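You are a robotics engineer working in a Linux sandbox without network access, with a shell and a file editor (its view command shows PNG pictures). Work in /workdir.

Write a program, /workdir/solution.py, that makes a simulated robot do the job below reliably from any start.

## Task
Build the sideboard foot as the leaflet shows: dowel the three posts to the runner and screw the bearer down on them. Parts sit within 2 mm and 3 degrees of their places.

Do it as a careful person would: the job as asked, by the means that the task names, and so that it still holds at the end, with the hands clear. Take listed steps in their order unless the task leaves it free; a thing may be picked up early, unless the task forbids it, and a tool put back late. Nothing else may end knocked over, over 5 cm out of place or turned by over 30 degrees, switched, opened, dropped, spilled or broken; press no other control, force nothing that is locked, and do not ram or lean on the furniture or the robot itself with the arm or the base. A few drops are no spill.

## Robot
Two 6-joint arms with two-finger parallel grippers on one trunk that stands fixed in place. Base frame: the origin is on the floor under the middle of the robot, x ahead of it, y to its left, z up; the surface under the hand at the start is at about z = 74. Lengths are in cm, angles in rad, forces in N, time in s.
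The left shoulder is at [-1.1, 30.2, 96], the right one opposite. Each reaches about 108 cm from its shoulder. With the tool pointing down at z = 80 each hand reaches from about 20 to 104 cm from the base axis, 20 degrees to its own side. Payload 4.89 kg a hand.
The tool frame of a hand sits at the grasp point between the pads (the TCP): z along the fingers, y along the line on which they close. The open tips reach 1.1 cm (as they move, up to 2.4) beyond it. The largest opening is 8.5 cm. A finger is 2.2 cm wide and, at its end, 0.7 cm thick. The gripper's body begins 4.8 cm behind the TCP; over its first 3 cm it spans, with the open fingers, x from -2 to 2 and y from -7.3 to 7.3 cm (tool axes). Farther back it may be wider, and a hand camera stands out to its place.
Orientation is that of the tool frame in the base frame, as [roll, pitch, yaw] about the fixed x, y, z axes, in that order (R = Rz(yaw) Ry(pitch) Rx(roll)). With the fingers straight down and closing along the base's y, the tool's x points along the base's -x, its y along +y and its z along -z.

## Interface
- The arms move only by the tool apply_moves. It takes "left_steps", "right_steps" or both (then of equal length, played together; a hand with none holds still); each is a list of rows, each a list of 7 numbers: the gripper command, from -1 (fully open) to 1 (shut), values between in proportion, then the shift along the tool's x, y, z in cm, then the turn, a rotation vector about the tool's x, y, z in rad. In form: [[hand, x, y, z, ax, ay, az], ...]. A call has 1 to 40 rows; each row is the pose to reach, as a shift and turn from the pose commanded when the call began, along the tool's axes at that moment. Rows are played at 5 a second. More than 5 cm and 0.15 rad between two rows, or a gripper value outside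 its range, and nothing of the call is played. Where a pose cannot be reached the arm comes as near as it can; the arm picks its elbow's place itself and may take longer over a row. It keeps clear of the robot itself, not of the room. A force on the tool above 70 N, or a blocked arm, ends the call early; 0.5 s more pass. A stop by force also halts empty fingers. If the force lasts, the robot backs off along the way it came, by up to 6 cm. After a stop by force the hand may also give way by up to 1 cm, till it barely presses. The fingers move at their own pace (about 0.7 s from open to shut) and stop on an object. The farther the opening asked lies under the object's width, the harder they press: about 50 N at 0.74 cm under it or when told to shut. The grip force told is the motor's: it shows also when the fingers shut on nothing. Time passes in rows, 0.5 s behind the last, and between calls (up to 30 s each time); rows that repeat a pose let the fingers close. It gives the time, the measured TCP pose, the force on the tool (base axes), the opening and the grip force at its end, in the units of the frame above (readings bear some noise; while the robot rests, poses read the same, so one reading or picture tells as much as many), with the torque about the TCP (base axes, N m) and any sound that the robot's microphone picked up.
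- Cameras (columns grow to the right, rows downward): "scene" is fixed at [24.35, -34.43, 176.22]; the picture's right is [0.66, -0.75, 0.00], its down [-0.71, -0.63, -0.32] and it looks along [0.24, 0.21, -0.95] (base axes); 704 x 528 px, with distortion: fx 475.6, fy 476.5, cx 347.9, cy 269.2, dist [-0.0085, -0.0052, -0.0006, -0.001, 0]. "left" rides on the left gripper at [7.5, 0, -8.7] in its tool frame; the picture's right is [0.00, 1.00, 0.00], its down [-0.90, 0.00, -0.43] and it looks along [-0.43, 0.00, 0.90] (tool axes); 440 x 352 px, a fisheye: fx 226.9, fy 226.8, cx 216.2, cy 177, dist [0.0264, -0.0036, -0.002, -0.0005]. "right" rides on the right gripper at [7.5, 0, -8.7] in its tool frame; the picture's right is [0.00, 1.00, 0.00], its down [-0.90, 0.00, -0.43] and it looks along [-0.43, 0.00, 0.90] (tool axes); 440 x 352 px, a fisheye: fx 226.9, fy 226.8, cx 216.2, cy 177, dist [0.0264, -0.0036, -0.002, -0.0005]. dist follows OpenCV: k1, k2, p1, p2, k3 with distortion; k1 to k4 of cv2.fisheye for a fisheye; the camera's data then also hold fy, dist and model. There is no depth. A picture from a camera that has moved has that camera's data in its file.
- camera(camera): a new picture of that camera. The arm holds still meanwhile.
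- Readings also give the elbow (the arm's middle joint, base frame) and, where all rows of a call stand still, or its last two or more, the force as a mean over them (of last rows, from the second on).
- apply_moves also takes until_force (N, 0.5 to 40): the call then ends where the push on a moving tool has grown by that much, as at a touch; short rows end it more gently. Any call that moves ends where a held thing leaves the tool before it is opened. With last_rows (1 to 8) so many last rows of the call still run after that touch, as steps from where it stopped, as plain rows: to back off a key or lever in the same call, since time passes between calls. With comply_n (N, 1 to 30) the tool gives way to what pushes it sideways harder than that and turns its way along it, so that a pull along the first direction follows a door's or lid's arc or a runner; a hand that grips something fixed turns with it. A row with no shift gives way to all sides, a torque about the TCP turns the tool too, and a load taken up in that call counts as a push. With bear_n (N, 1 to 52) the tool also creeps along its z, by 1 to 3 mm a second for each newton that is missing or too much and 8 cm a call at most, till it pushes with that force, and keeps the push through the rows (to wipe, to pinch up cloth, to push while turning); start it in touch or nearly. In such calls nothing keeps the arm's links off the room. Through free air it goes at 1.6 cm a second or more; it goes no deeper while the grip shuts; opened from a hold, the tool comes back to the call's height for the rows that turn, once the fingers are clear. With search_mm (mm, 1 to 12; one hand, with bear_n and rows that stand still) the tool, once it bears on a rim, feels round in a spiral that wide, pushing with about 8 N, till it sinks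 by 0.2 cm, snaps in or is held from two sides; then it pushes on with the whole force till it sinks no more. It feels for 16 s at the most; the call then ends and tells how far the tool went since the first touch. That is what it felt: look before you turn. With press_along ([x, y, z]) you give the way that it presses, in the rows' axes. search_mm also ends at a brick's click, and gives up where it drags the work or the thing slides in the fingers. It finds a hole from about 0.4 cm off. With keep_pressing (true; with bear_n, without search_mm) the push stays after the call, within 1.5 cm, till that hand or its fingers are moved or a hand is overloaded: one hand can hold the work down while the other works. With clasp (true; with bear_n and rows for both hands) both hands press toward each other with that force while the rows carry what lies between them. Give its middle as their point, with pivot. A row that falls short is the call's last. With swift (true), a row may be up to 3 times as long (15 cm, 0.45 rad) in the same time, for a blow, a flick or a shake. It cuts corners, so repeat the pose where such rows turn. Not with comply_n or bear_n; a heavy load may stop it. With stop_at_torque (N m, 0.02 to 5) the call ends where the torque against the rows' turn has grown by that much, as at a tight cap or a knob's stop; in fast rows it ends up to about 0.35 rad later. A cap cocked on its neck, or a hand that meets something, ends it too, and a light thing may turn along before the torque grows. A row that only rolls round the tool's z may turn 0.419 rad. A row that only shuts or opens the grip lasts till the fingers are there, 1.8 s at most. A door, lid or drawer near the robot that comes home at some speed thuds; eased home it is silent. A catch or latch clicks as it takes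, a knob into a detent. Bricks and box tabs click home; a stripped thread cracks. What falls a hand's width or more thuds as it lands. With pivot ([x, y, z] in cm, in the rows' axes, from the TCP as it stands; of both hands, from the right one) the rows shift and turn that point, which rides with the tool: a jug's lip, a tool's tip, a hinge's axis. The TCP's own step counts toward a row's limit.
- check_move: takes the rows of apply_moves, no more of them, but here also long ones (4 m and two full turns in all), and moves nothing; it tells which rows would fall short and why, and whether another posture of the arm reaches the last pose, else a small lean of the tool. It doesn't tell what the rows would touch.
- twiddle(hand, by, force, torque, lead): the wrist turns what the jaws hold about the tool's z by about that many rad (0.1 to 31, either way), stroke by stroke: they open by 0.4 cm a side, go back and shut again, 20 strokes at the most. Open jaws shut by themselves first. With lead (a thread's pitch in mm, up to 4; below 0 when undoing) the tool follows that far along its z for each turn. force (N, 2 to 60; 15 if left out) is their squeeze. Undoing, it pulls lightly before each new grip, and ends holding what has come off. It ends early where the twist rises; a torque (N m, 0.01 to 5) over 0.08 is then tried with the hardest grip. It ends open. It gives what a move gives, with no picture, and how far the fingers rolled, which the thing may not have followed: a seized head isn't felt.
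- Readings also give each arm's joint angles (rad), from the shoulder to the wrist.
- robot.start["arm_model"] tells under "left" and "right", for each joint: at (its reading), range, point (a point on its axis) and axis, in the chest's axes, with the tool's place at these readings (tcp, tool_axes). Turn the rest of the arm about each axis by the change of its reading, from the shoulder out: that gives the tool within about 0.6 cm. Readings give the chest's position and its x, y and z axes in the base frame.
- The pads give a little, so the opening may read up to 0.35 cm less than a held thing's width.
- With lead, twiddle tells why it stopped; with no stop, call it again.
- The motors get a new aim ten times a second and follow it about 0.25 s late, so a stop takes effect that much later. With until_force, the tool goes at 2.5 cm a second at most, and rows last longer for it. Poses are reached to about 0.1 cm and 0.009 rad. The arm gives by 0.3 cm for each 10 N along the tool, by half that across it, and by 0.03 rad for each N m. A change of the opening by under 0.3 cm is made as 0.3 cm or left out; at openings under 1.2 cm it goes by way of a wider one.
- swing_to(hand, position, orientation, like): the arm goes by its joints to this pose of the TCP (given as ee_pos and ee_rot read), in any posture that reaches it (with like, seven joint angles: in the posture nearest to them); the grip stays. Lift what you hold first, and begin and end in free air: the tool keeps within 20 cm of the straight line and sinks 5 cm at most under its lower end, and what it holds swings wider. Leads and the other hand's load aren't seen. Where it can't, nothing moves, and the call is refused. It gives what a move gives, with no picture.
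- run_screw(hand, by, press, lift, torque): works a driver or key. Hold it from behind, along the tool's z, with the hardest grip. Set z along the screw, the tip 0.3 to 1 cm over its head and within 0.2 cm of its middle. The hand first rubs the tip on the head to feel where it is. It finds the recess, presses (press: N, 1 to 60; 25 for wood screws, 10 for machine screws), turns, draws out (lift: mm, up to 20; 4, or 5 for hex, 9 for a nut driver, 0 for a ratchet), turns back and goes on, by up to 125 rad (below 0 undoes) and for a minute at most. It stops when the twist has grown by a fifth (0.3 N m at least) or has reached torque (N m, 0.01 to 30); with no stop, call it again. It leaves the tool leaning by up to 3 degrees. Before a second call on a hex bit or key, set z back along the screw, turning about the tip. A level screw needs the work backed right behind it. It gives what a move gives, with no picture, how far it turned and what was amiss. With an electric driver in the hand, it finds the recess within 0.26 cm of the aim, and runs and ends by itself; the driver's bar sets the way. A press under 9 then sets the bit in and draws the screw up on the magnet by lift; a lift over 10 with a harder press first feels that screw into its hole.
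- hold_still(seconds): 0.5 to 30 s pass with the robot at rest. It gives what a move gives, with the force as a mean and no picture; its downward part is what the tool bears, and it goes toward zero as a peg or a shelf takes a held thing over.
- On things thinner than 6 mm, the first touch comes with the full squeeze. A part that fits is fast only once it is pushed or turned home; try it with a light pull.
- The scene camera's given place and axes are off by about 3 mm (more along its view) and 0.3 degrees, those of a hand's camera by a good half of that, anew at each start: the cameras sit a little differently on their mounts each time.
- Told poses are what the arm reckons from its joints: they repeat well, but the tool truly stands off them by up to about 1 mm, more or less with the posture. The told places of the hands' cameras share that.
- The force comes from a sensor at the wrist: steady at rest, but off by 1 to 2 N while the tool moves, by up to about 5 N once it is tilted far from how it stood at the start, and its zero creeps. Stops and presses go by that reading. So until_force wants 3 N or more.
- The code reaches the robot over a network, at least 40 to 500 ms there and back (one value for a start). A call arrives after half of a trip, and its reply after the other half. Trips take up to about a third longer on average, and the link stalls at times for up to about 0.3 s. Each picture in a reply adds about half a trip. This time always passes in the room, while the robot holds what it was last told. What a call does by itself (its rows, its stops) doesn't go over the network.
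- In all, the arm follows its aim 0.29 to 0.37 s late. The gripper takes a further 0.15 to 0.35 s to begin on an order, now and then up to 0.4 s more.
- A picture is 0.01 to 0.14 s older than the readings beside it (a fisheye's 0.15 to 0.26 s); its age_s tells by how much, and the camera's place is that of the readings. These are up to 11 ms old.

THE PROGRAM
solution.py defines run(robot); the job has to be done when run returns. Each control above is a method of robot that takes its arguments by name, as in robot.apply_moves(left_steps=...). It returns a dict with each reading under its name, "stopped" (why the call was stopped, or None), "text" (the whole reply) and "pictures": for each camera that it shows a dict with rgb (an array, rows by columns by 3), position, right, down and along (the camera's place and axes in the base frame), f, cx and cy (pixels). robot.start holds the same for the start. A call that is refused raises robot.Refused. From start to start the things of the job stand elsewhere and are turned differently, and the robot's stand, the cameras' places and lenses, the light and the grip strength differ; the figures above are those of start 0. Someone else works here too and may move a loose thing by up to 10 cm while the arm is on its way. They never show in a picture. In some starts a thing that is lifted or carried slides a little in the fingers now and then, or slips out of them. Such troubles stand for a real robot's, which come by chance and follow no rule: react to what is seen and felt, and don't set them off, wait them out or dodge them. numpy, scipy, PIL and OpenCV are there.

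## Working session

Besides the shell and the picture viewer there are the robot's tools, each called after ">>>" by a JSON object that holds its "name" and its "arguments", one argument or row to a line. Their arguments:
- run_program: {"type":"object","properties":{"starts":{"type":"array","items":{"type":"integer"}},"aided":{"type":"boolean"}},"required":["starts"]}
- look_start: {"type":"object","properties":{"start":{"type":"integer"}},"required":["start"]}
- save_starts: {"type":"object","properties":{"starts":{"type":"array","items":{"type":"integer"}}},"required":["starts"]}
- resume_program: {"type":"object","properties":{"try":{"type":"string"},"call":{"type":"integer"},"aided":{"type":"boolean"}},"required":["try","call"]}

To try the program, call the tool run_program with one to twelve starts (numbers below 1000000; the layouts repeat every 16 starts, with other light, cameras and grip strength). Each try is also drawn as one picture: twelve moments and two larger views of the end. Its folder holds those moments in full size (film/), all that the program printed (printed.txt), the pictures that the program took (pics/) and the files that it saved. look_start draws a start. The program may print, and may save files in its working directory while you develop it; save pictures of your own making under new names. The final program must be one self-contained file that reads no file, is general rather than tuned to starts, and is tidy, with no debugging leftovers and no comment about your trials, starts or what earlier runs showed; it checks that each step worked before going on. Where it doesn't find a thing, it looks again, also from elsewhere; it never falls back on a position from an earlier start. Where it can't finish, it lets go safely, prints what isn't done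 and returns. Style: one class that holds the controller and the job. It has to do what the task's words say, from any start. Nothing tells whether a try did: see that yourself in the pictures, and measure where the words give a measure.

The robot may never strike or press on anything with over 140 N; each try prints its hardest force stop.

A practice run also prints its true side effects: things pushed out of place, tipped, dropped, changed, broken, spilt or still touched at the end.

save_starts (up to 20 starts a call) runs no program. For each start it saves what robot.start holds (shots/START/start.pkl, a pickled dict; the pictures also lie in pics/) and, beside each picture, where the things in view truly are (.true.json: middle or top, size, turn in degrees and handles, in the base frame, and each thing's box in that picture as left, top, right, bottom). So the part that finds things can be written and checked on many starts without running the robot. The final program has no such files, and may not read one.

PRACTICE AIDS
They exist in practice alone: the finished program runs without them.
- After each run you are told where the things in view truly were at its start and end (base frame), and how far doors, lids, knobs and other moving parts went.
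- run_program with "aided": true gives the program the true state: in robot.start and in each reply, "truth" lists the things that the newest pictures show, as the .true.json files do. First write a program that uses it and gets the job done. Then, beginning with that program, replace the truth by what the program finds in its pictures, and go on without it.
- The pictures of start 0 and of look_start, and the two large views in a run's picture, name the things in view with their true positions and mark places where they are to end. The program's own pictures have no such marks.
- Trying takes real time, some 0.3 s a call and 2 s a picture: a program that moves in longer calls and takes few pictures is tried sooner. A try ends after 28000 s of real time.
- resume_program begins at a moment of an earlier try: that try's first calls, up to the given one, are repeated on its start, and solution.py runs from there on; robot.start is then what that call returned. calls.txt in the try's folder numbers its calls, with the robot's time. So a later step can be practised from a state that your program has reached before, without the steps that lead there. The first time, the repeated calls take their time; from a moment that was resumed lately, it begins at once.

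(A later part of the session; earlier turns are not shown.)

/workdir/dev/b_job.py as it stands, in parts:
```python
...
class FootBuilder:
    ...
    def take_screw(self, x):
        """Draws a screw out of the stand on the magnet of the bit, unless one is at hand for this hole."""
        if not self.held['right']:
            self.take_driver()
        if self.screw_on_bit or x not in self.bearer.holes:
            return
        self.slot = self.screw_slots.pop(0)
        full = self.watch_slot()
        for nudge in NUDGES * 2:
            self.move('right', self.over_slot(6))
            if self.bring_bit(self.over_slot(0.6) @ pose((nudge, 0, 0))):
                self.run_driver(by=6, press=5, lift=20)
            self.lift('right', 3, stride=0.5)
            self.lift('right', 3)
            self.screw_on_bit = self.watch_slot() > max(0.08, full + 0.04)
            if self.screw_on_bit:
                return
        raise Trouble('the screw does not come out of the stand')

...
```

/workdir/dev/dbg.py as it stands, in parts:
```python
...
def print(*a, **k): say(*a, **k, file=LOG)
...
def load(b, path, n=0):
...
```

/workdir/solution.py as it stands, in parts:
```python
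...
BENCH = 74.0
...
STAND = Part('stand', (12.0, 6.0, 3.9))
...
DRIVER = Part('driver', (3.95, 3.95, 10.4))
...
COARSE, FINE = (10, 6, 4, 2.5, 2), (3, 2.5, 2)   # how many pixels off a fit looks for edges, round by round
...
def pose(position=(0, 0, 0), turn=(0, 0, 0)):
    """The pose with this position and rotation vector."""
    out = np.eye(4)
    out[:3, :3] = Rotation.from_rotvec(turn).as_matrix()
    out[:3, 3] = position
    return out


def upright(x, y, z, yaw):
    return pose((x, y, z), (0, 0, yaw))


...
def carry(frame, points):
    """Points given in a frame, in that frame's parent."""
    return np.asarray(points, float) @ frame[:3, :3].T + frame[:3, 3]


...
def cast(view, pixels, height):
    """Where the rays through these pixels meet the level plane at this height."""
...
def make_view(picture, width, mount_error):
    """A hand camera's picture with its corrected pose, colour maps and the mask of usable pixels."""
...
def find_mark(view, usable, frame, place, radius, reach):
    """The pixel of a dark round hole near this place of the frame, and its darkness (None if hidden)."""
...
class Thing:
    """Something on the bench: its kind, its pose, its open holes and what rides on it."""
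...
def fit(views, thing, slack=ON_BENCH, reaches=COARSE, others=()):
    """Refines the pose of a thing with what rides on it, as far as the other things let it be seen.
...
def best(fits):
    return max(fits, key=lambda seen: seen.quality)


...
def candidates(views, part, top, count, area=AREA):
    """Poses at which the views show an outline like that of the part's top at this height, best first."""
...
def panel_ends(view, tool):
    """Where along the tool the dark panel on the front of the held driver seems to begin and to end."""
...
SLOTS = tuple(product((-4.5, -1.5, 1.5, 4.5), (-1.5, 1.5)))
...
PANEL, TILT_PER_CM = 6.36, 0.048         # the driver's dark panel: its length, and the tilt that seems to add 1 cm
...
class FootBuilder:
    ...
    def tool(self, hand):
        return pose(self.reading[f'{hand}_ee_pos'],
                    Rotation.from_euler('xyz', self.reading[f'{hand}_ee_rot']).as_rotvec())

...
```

View /workdir/dev/d223.png

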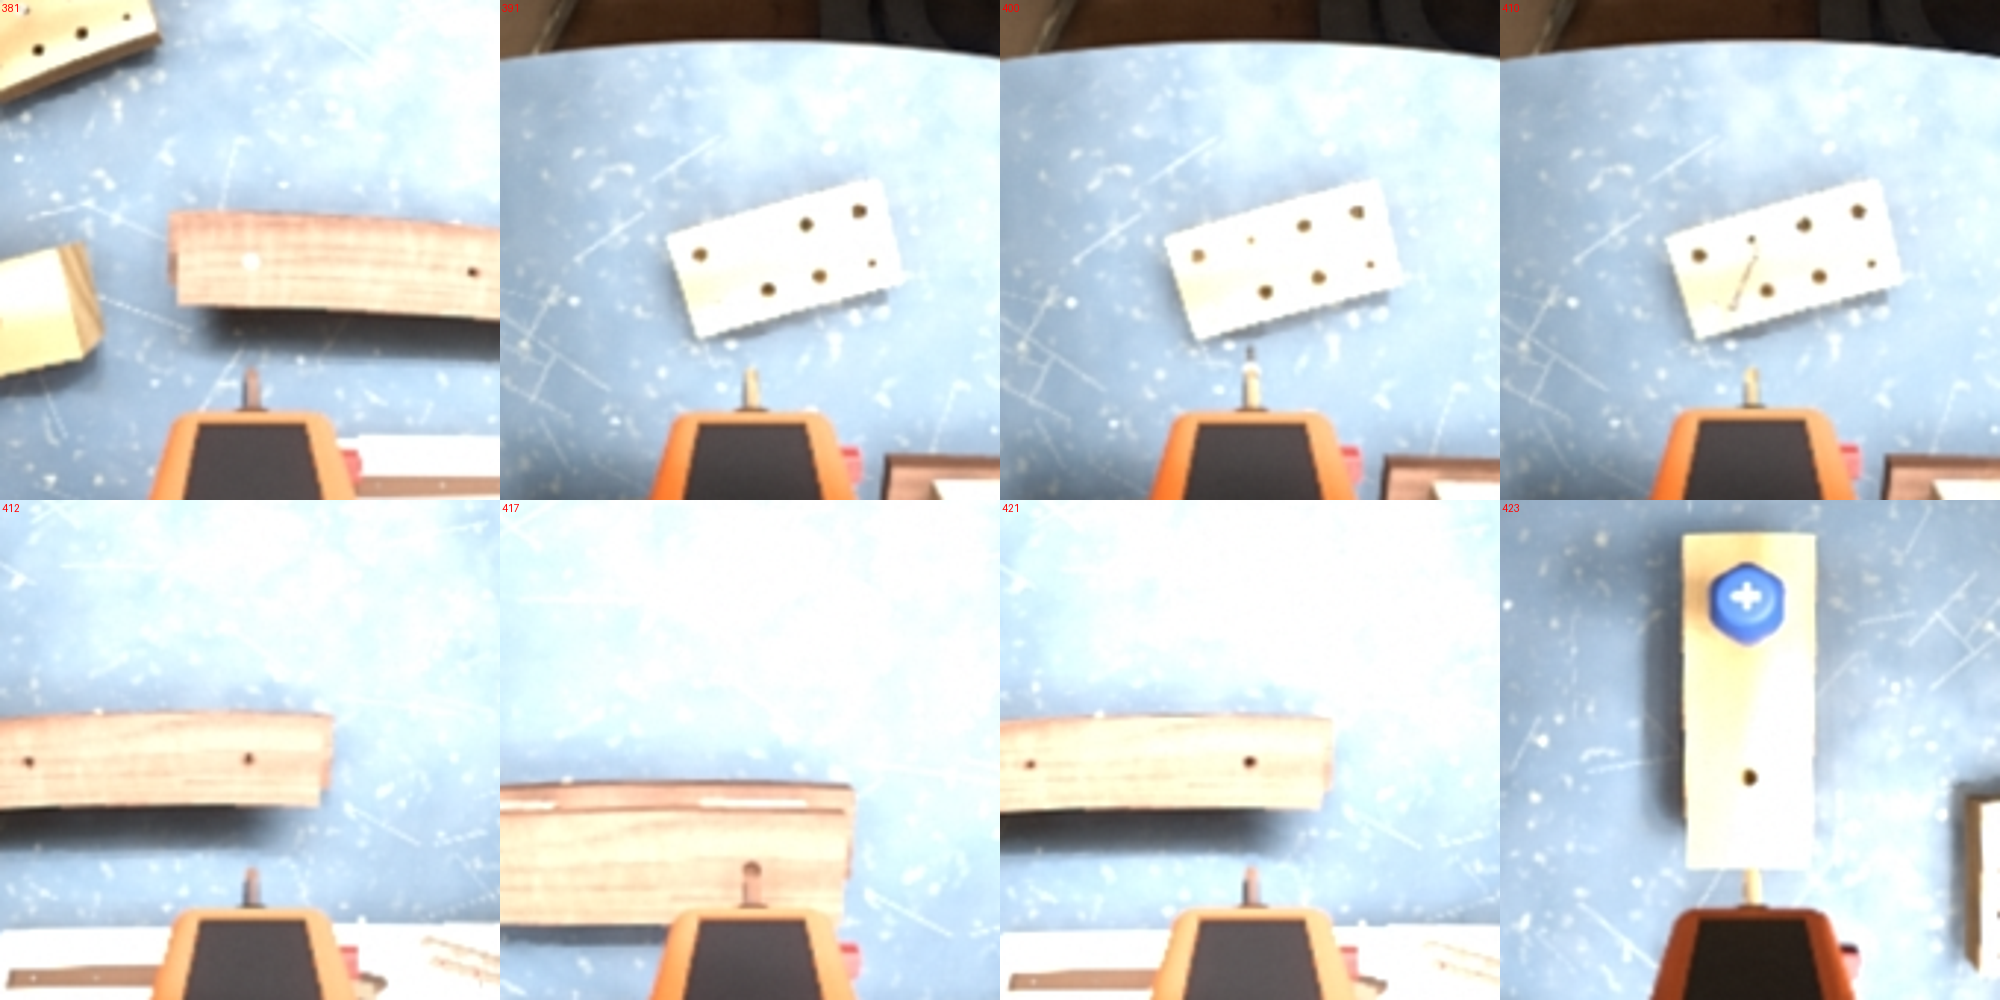

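View /workdir/dev/ends064.png

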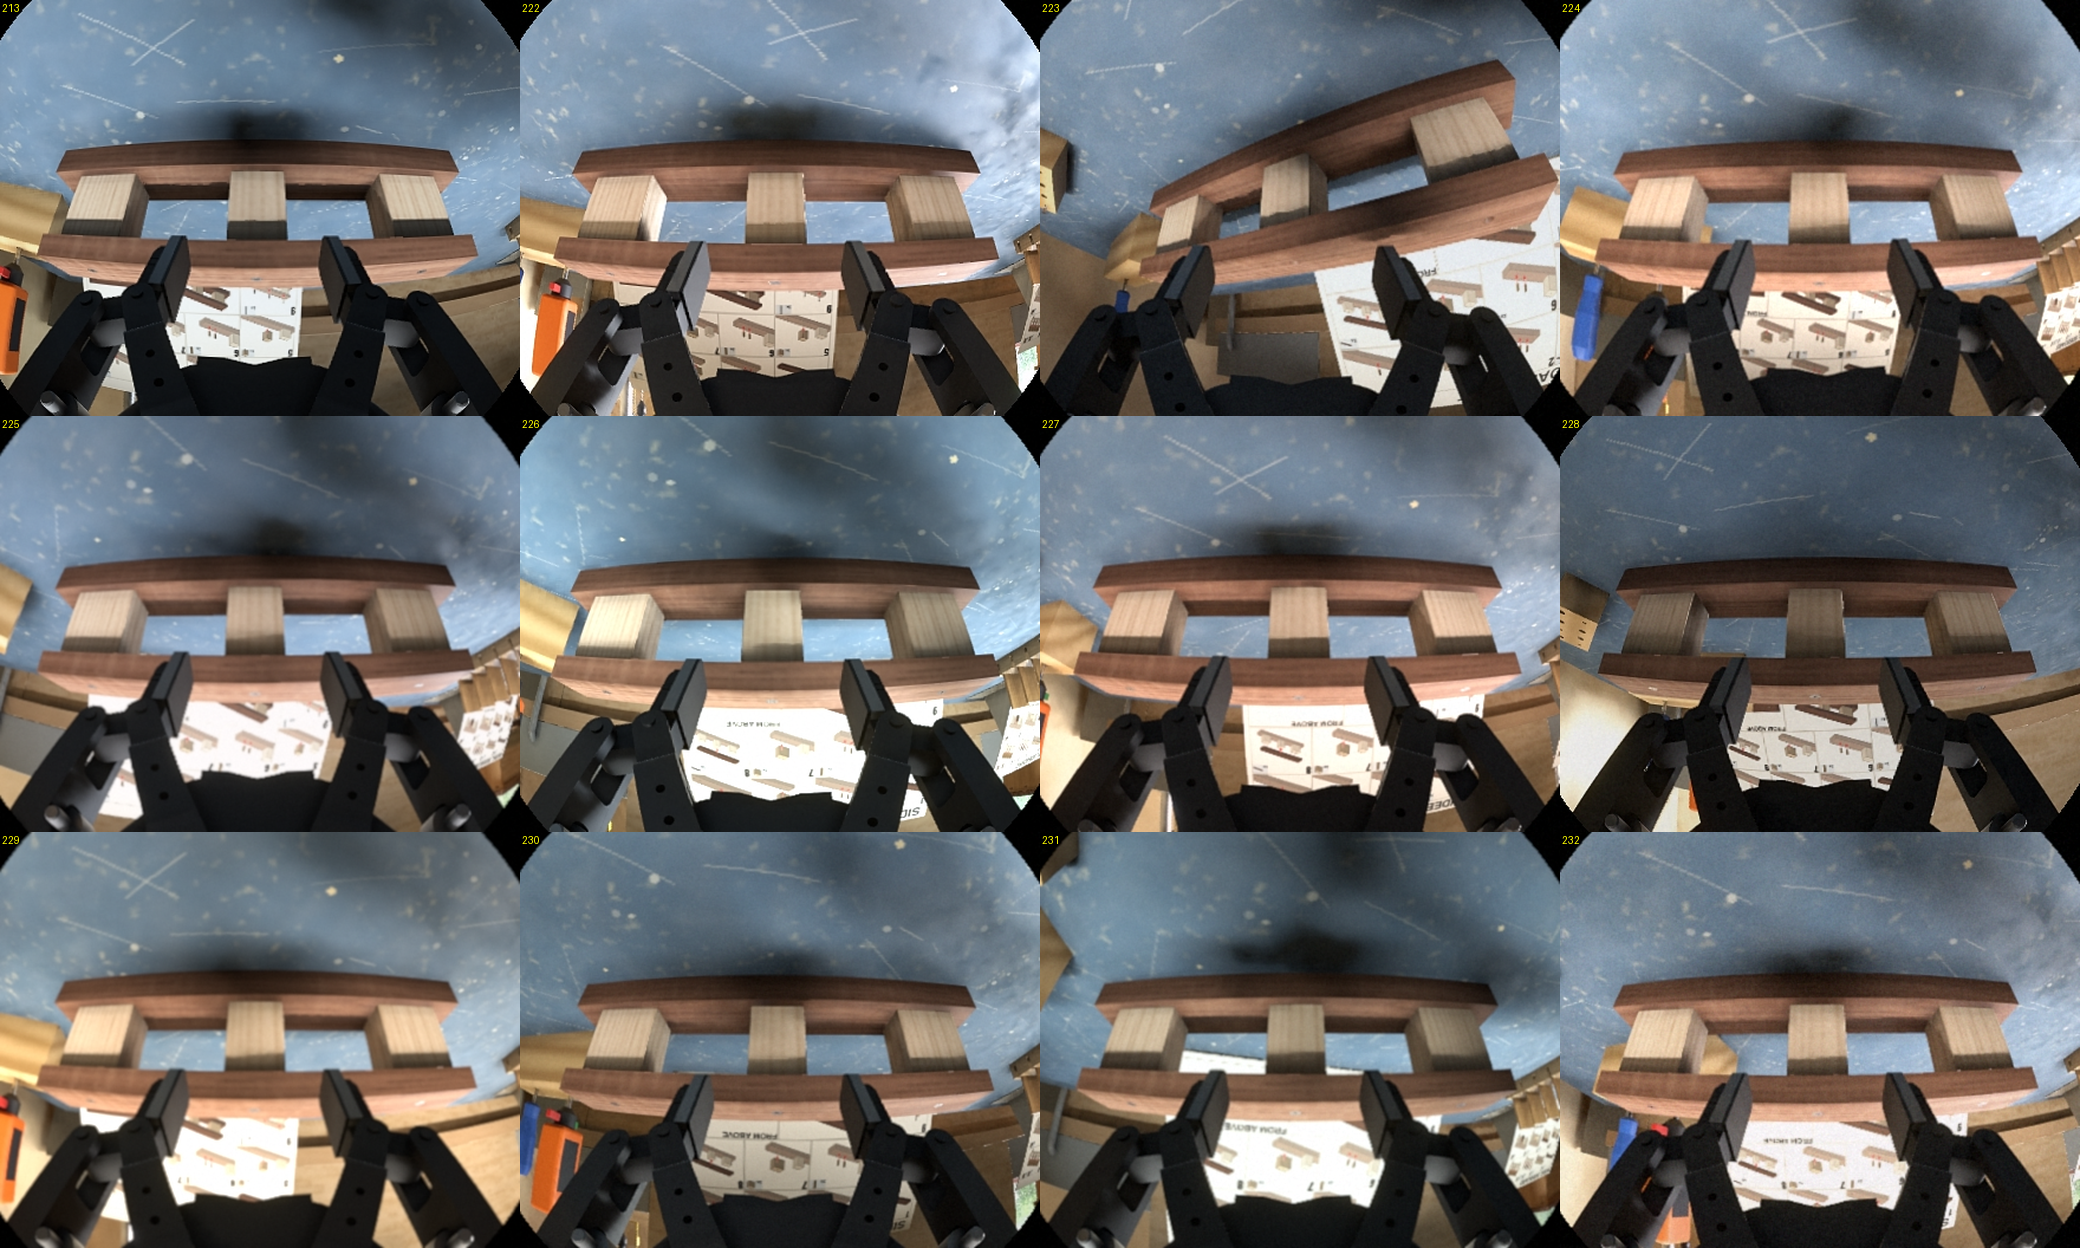

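View /workdir/dev/tops064.png

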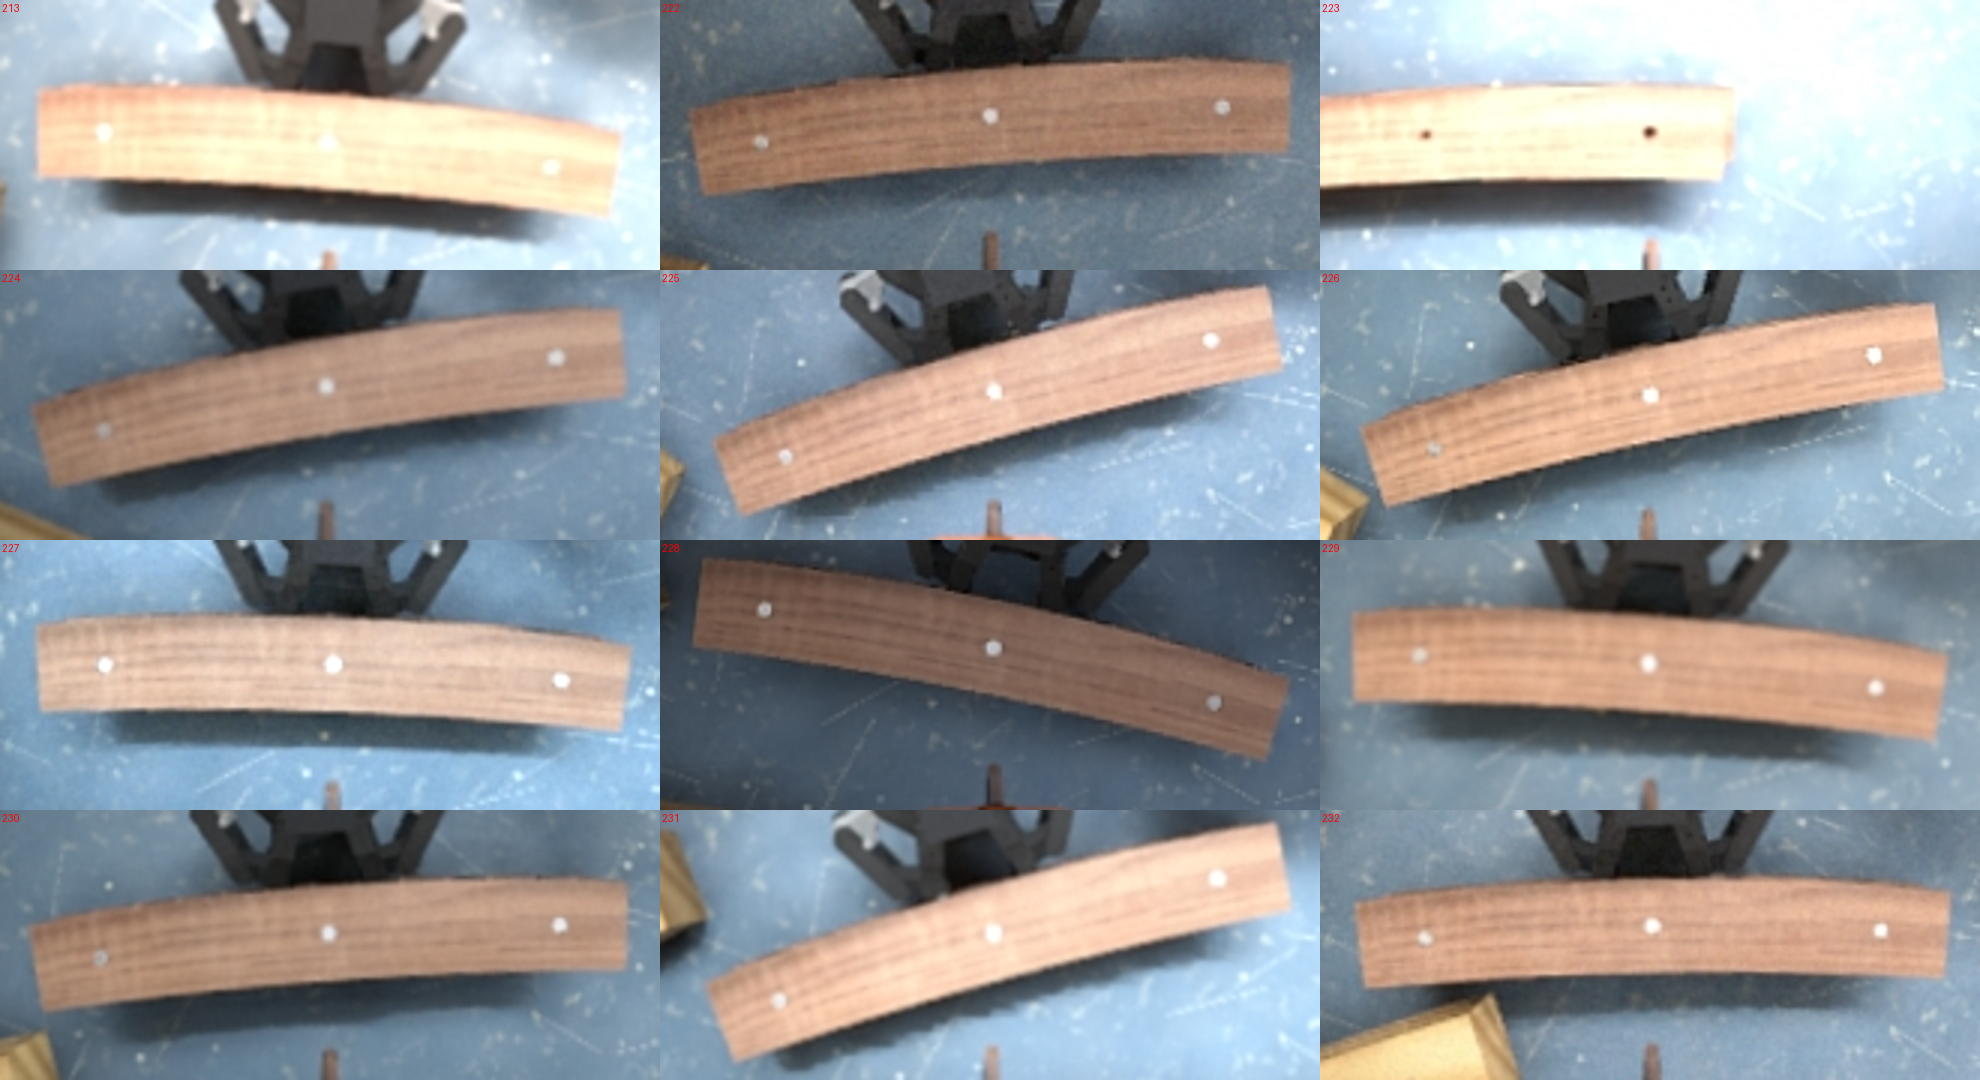

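```bash
cd /workdir; cat > dev/t62.py <<'E'
import sys,json,glob,os,numpy as np
sys.path.insert(0,'.')
from PIL import Image
from solution import *
from multiprocessing import Pool
def pic(f):
    p=json.load(open(f[:-4]+'.json')); p['rgb']=np.array(Image.open(f).convert('RGB')); return p
def one(d):
    L=[l.split()[-1] for l in open(d+'/calls.txt') if l[0].isdigit()]
    fs=sorted(f for f in glob.glob(d+'/pics/*.png') if not os.path.basename(f).startswith('000'))
    cams=[i for i,l in enumerate(L) if l=='camera']
    if len(cams)!=len(fs): return d+' mismatch'
    P=dict(zip(cams,fs)); out=[]
    for i,l in enumerate(L):
        if l=='run_screw' and L[i+1]!='camera':
            a=max(c for c in cams if c<i); b=min(c for c in cams if c>i)
            va,vb=(make_view(pic(P[k]),4.2,np.eye(4)) for k in (a,b))
            near,far=panel_ends(vb,vb.tool)
            tip=carry(vb.tool,(5+TILT_PER_CM*(far-near-PANEL)*19,0,19+near))
            fr=upright(tip[0],tip[1],77.9,0)
            px,dk=find_mark(vb,vb.usable,fr,np.zeros(3),0.24,0.9)
            if px is None: out.append('none'); continue
            fr=upright(*cast(vb,px,77.9),0)
            full=find_mark(va,va.usable,fr,np.zeros(3),0.24,0.3)[1] or 0
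            wide=find_mark(va,va.usable,fr,np.zeros(3),0.24,0.5)[1] or 0
            out.append(f'{full:.3f}({wide:.3f})>{dk:.3f}')
    return d[5:]+' '+'  '.join(out)
with Pool(4) as p:
    for r in p.map(one,sorted(glob.glob('runs/037*')+glob.glob('runs/048*')+glob.glob('runs/056*')+glob.glob('runs/063*')+glob.glob('runs/064*'))): print(r)
E
timeout 200 python3 dev/t62.py
```

```text
037_start162 0.000(0.000)>0.293  0.000(0.000)>0.252  0.000(0.000)>0.322
037_start163 0.000(0.000)>0.234  0.000(0.000)>0.223  none  0.000(0.000)>0.250
037_start164 0.000(0.000)>0.191  0.004(0.004)>0.166  0.000(0.000)>0.201
037_start165 0.000(0.000)>0.307  0.000(0.000)>0.278
037_start166 0.000(0.000)>0.175  0.000(0.000)>0.145  0.000(0.000)>0.171
037_start167 0.000(0.000)>0.279  0.000(0.000)>0.245  0.000(0.000)>0.272
037_start168 0.000(0.000)>0.211  0.000(0.000)>0.159  0.000(0.000)>0.196
037_start169 0.000(0.000)>0.253  0.000(0.000)>0.236  0.000(0.000)>0.262
037_start170 0.022(0.023)>0.028  0.000(0.000)>0.336  0.000(0.000)>0.284  0.000(0.000)>0.305
037_start171 0.000(0.000)>0.214  0.000(0.000)>0.215  0.000(0.000)>0.211
037_start172 0.000(0.000)>0.239  0.000(0.000)>0.213  0.000(0.000)>0.246
037_start173 0.000(0.000)>0.182  0.000(0.000)>0.219  0.000(0.000)>0.226
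048_start174 0.000(0.000)>0.237  0.000(0.000)>0.190  0.000(0.000)>0.231
048_start175 0.000(0.000)>0.159  0.000(0.000)>0.128  0.000(0.000)>0.152
048_start176 0.000(0.000)>0.236  0.000(0.000)>0.208  0.000(0.000)>0.233
048_start177 
048_start178 0.000(0.000)>0.225  0.000(0.000)>0.172  0.000(0.000)>0.210
048_start179 0.000(0.000)>0.149  0.000(-0.000)>0.097  0.000(0.000)>0.133
048_start180 0.000(0.000)>0.297  0.000(0.000)>0.276  0.000(0.000)>0.262
048_start181 0.000(0.000)>0.345  0.000(0.000)>0.290  0.000(0.000)>0.345
048_start182 0.000(0.000)>0.280  0.000(0.000)>0.150  0.000(0.000)>0.273
048_start183 0.000(0.000)>0.248  0.000(0.000)>0.196  0.000(0.000)>0.215
048_start184 0.000(0.000)>0.357  0.000(0.000)>0.290  0.000(0.011)>0.302
048_start185 0.000(0.000)>0.271  0.000(0.003)>0.234  0.001(0.000)>0.200
056_start186 0.000(0.000)>0.235  0.000(0.000)>0.218  0.000(0.000)>0.207
056_start187 0.000(0.000)>0.157  0.000(0.000)>0.136  0.000(0.000)>0.132
056_start188 0.000(0.000)>0.221  0.000(0.000)>0.188  0.000(0.000)>0.225
056_start189 0.000(0.000)>0.178  0.000(0.000)>0.140  0.000(0.000)>0.164
056_start190 0.031(0.031)>0.040  0.000(0.000)>0.172  0.000(0.000)>0.146  0.000(0.000)>0.156
056_start191 0.000(0.000)>0.312  0.000(0.000)>0.320  0.000(0.000)>0.305
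056_start192 0.000(0.000)>0.323  0.000(0.000)>0.340  0.000(0.000)>0.339
056_start193 0.000(0.000)>0.155  0.000(0.000)>0.125
056_start194 0.000(0.000)>0.182  0.000(0.000)>0.141  0.000(0.000)>0.224
056_start195 0.000(0.000)>0.339  0.000(0.000)>0.322  0.000(0.000)>0.337
056_start196 0.000(0.000)>0.172  0.000(0.000)>0.235  0.000(0.000)>0.229
056_start197 0.000(0.000)>0.158  0.000(0.000)>0.127  0.000(0.000)>0.165
063_start210 0.000(0.000)>0.224  0.000(0.000)>0.200  0.000(0.000)>0.255
063_start211 0.000(0.000)>0.284  0.000(0.000)>0.254  0.000(0.000)>0.251
063_start212 0.000(0.000)>0.226  0.000(0.000)>0.244  0.000(0.000)>0.268
063_start213 0.000(0.000)>0.151  0.000(0.000)>0.097  0.000(0.000)>0.134
063_start214 0.000(0.000)>0.238  0.000(0.000)>0.200  0.000(0.000)>0.285
063_start215 0.000(0.000)>0.345  0.000(0.000)>0.312  0.000(0.000)>0.344
063_start216 0.000(0.000)>0.280  0.000(0.000)>0.246  0.000(0.000)>0.247
063_start217 0.000(0.000)>0.269  0.000(0.000)>0.211  0.000(0.000)>0.261
063_start218 0.000(0.000)>0.211  0.000(0.000)>0.201  0.000(0.000)>0.230
063_start219 0.000(0.000)>0.319  0.000(0.000)>0.316  0.000(0.000)>0.329
063_start220 0.000(0.000)>0.318  0.000(0.000)>0.249  0.000(0.000)>0.307
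063_start221 0.000(0.000)>0.131  0.000(0.000)>0.124  0.000(0.000)>0.129
064_start213 0.000(0.000)>0.120  0.000(0.000)>0.119  0.000(0.000)>0.099
064_start222 0.000(0.000)>0.262  0.000(0.000)>0.295  0.000(0.000)>0.271
064_start223 0.000(0.000)>0.097  0.000(0.001)>0.064  0.064(0.064)>0.131
064_start224 0.000(0.000)>0.202  0.000(0.000)>0.183  0.000(0.000)>0.188
064_start225 0.000(0.000)>0.253  0.000(0.000)>0.231  0.000(0.000)>0.258
064_start226 0.000(0.000)>0.321  0.000(0.000)>0.257  0.000(0.000)>0.279
064_start227 0.000(0.000)>0.254  0.000(0.000)>0.188  0.000(0.000)>0.258
064_start228 0.000(0.000)>0.235  -0.061(0.000)>0.314  0.000(0.000)>0.324
064_start229 0.000(0.000)>0.198  0.000(0.000)>0.183  0.000(0.000)>0.198
064_start230 0.000(0.000)>0.257  0.000(0.000)>0.232  0.000(0.000)>0.248
064_start231 0.000(0.000)>0.192  0.000(0.000)>0.129  0.000(0.000)>0.207
064_start232 0.000(0.000)>0.224  0.000(0.000)>0.255  0.000(0.000)>0.261
```

```bash
cd /workdir; for d in runs/064_* runs/062_* runs/061_*; do echo "$d $(stat -c '%w' $d | cut -c12-19) $(ls -l --time-style=+%T -tr $d/pics | sed -n '2p;$p' | awk '{print $6}' | tr '\n' ' ') $(stat -c '%y' $d/film.png | cut -c12-19)"; done; ls -ld --time-style=+%T runs/0[0-5]* | awk '{print $6,$7}' | awk '{split($2,a,"_"); n[a[1]]++; t[a[1]]=$1} END{for(k in n) print k,n[k],t[k]}' | sort | tail -32 | tr '\n' ';'
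```

```text
runs/064_start213 15:51:25 00:00:00 00:00:00  00:00:00
runs/064_start222 15:54:17 00:00:00 00:00:00  00:00:00
runs/064_start223 15:56:20 00:00:00 00:00:00  00:00:00
runs/064_start224 15:52:02 00:00:00 00:00:00  00:00:00
runs/064_start225 15:52:05 00:00:00 00:00:00  00:00:00
runs/064_start226 15:54:13 00:00:00 00:00:00  00:00:00
runs/064_start227 15:56:21 00:00:00 00:00:00  00:00:00
runs/064_start228 15:54:15 00:00:00 00:00:00  00:00:00
runs/064_start229 15:55:42 00:00:00 00:00:00  00:00:00
runs/064_start230 15:56:21 00:00:00 00:00:00  00:00:00
runs/064_start231 15:53:30 00:00:00 00:00:00  00:00:00
runs/064_start232 15:52:04 00:00:00 00:00:00  00:00:00
runs/062_start203 14:34:21 00:00:00 00:00:00  00:00:00
runs/061_start203 14:06:16 00:00:00 00:00:00  00:00:00
runs/027 1 00:19:38;runs/028 1 00:20:43;runs/029 2 00:33:10;runs/030 4 01:11:48;runs/031 4 01:34:23;runs/032 12 02:26:20;runs/033 1 03:21:09;runs/034 1 03:33:08;runs/035 3 03:40:25;runs/036 11 04:24:40;runs/037 12 05:17:37;runs/038 1 06:02:32;runs/039 1 06:22:18;runs/040 1 06:28:50;runs/041 1 06:49:28;runs/042 1 07:27:03;runs/043 1 08:07:07;runs/044 1 08:53:08;runs/045 1 08:59:38;runs/046 1 09:04:56;runs/047 1 09:09:45;runs/048 12 09:48:02;runs/049 1 10:19:18;runs/050 1 10:27:16;runs/051 1 10:30:08;runs/052 1 10:31:41;runs/053 1 10:34:16;runs/054 1 10:42:27;runs/055 1 10:50:25;runs/056 12 11:27:39;runs/057 1 11:43:39;runs/058 4 12:33:22;
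```

```bash
cd /workdir; cat > dev/t63.py <<'E'
import sys,json,glob,os,numpy as np
sys.path.insert(0,'.')
from PIL import Image
from solution import *
from multiprocessing import Pool
def pic(f):
    p=json.load(open(f[:-4]+'.json')); p['rgb']=np.array(Image.open(f).convert('RGB')); return p
def slot_reading(f):
    v=make_view(pic(f),4.2,np.eye(4)); near,far=panel_ends(v,v.tool)
    tip=carry(v.tool,(5+TILT_PER_CM*(far-near-PANEL)*19,0,19+near))
    drv=Thing(DRIVER,v.tool@pose((0,0,2.4+near),(np.pi,0,0)))
    starts=candidates([v],STAND,BENCH+STAND.size[2],3,(tip[0]-12,tip[0]+12,tip[1]-12,tip[1]+12))
    s=best(fit([v],Thing(STAND,st),others=[drv],reaches=r) for st in starts for r in (COARSE,FINE))
    s=best(fit([v],Thing(STAND,s.frame),others=[drv],reaches=r) for r in (COARSE,FINE))
    slot=min(SLOTS,key=lambda q:np.linalg.norm(carry(s.frame,(*q,0))[:2]-tip[:2]))
    return find_mark(v,v.usable,s.frame,np.array([*slot,STAND.size[2]/2]),0.24,0.3)[1] or 0.0, s.quality
def one(d):
    L=[l.split()[-1] for l in open(d+'/calls.txt') if l[0].isdigit()]
    fs=sorted(f for f in glob.glob(d+'/pics/*.png') if not os.path.basename(f).startswith('000'))
    cams=[i for i,l in enumerate(L) if l=='camera']; P=dict(zip(cams,fs)); out=[]
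    for i,l in enumerate(L):
        if l=='run_screw' and L[i+1]!='camera':
            (a,qa),(b,qb)=(slot_reading(P[k]) for k in (max(c for c in cams if c<i),min(c for c in cams if c>i)))
            out.append((d[5:],a,b,min(qa,qb)))
    return out
with Pool(4) as p:
    R=sum(p.map(one,sorted(g for n in ('037','048','056','063','064') for g in glob.glob(f'runs/{n}*'))),[])
print(len(R),'picks; worst fit',round(min(r[3] for r in R),2),'; darkest before a pick',sorted(round(r[1],3) for r in R)[-6:])
for d,a,b,q in R:
    old,new=b>max(0.08,a+0.04),b>max(0.05,a+0.04)
    if b<0.11 or old!=new: print(d,f'{a:.3f} -> {b:.3f} q{q:.2f} old {old} new {new}','CHANGED'*(old!=new))
E
timeout 400 python3 dev/t63.py
```

```text
178 picks; worst fit 0.55 ; darkest before a pick [0.0, 0.0, 0.0, 0.0, 0.001, 0.064]
037_start163 0.000 -> 0.000 q1.00 old False new False 
037_start170 0.000 -> 0.000 q1.00 old False new False 
048_start179 0.000 -> 0.098 q1.00 old True new True 
056_start190 0.000 -> 0.000 q1.00 old False new False 
063_start213 0.000 -> 0.097 q1.00 old True new True 
064_start213 0.000 -> 0.099 q0.99 old True new True 
064_start223 -0.000 -> 0.097 q0.55 old True new True 
064_start223 0.000 -> 0.064 q0.79 old False new True CHANGED
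```

```bash
cd /workdir; sed -i 's/self.watch_slot() > max(0.08, full + 0.04)/self.watch_slot() > max(0.05, full + 0.04)/' dev/b_job.py; cat dev/a_vision.py dev/b_job.py > solution.py; cp solution.py dev/final_065.py; diff runs/064_start232/solution.py solution.py; python3 -c "import solution; print(solution.run)"; grep -c '.\{121,\}' solution.py; grep -n 'open(\|pickle\|truth\|Spy' solution.py; sed -n 1,16p solution.py; tail -4 solution.py
```

```text
1556c1556
<             self.screw_on_bit = self.watch_slot() > max(0.08, full + 0.04)
---
>             self.screw_on_bit = self.watch_slot() > max(0.05, full + 0.04)
<function run at 0x7f4de8e3b600>
0
"""Builds the sideboard foot: dowels and posts on the runner, the bearer screwed down on them.

Lengths are in cm, angles in rad, forces in N. A pose is a 4 x 4 matrix in the base frame. A part's
frame has its origin in the middle of its box, x along its length and z up.
"""
from collections import namedtuple
from functools import partial
from itertools import cycle, product
from types import SimpleNamespace as Record

import cv2
import numpy as np
from scipy import ndimage
from scipy.interpolate import RegularGridInterpolator
from scipy.optimize import least_squares
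from scipy.spatial.transform import Rotation


def run(robot):
    FootBuilder(robot).build()
```

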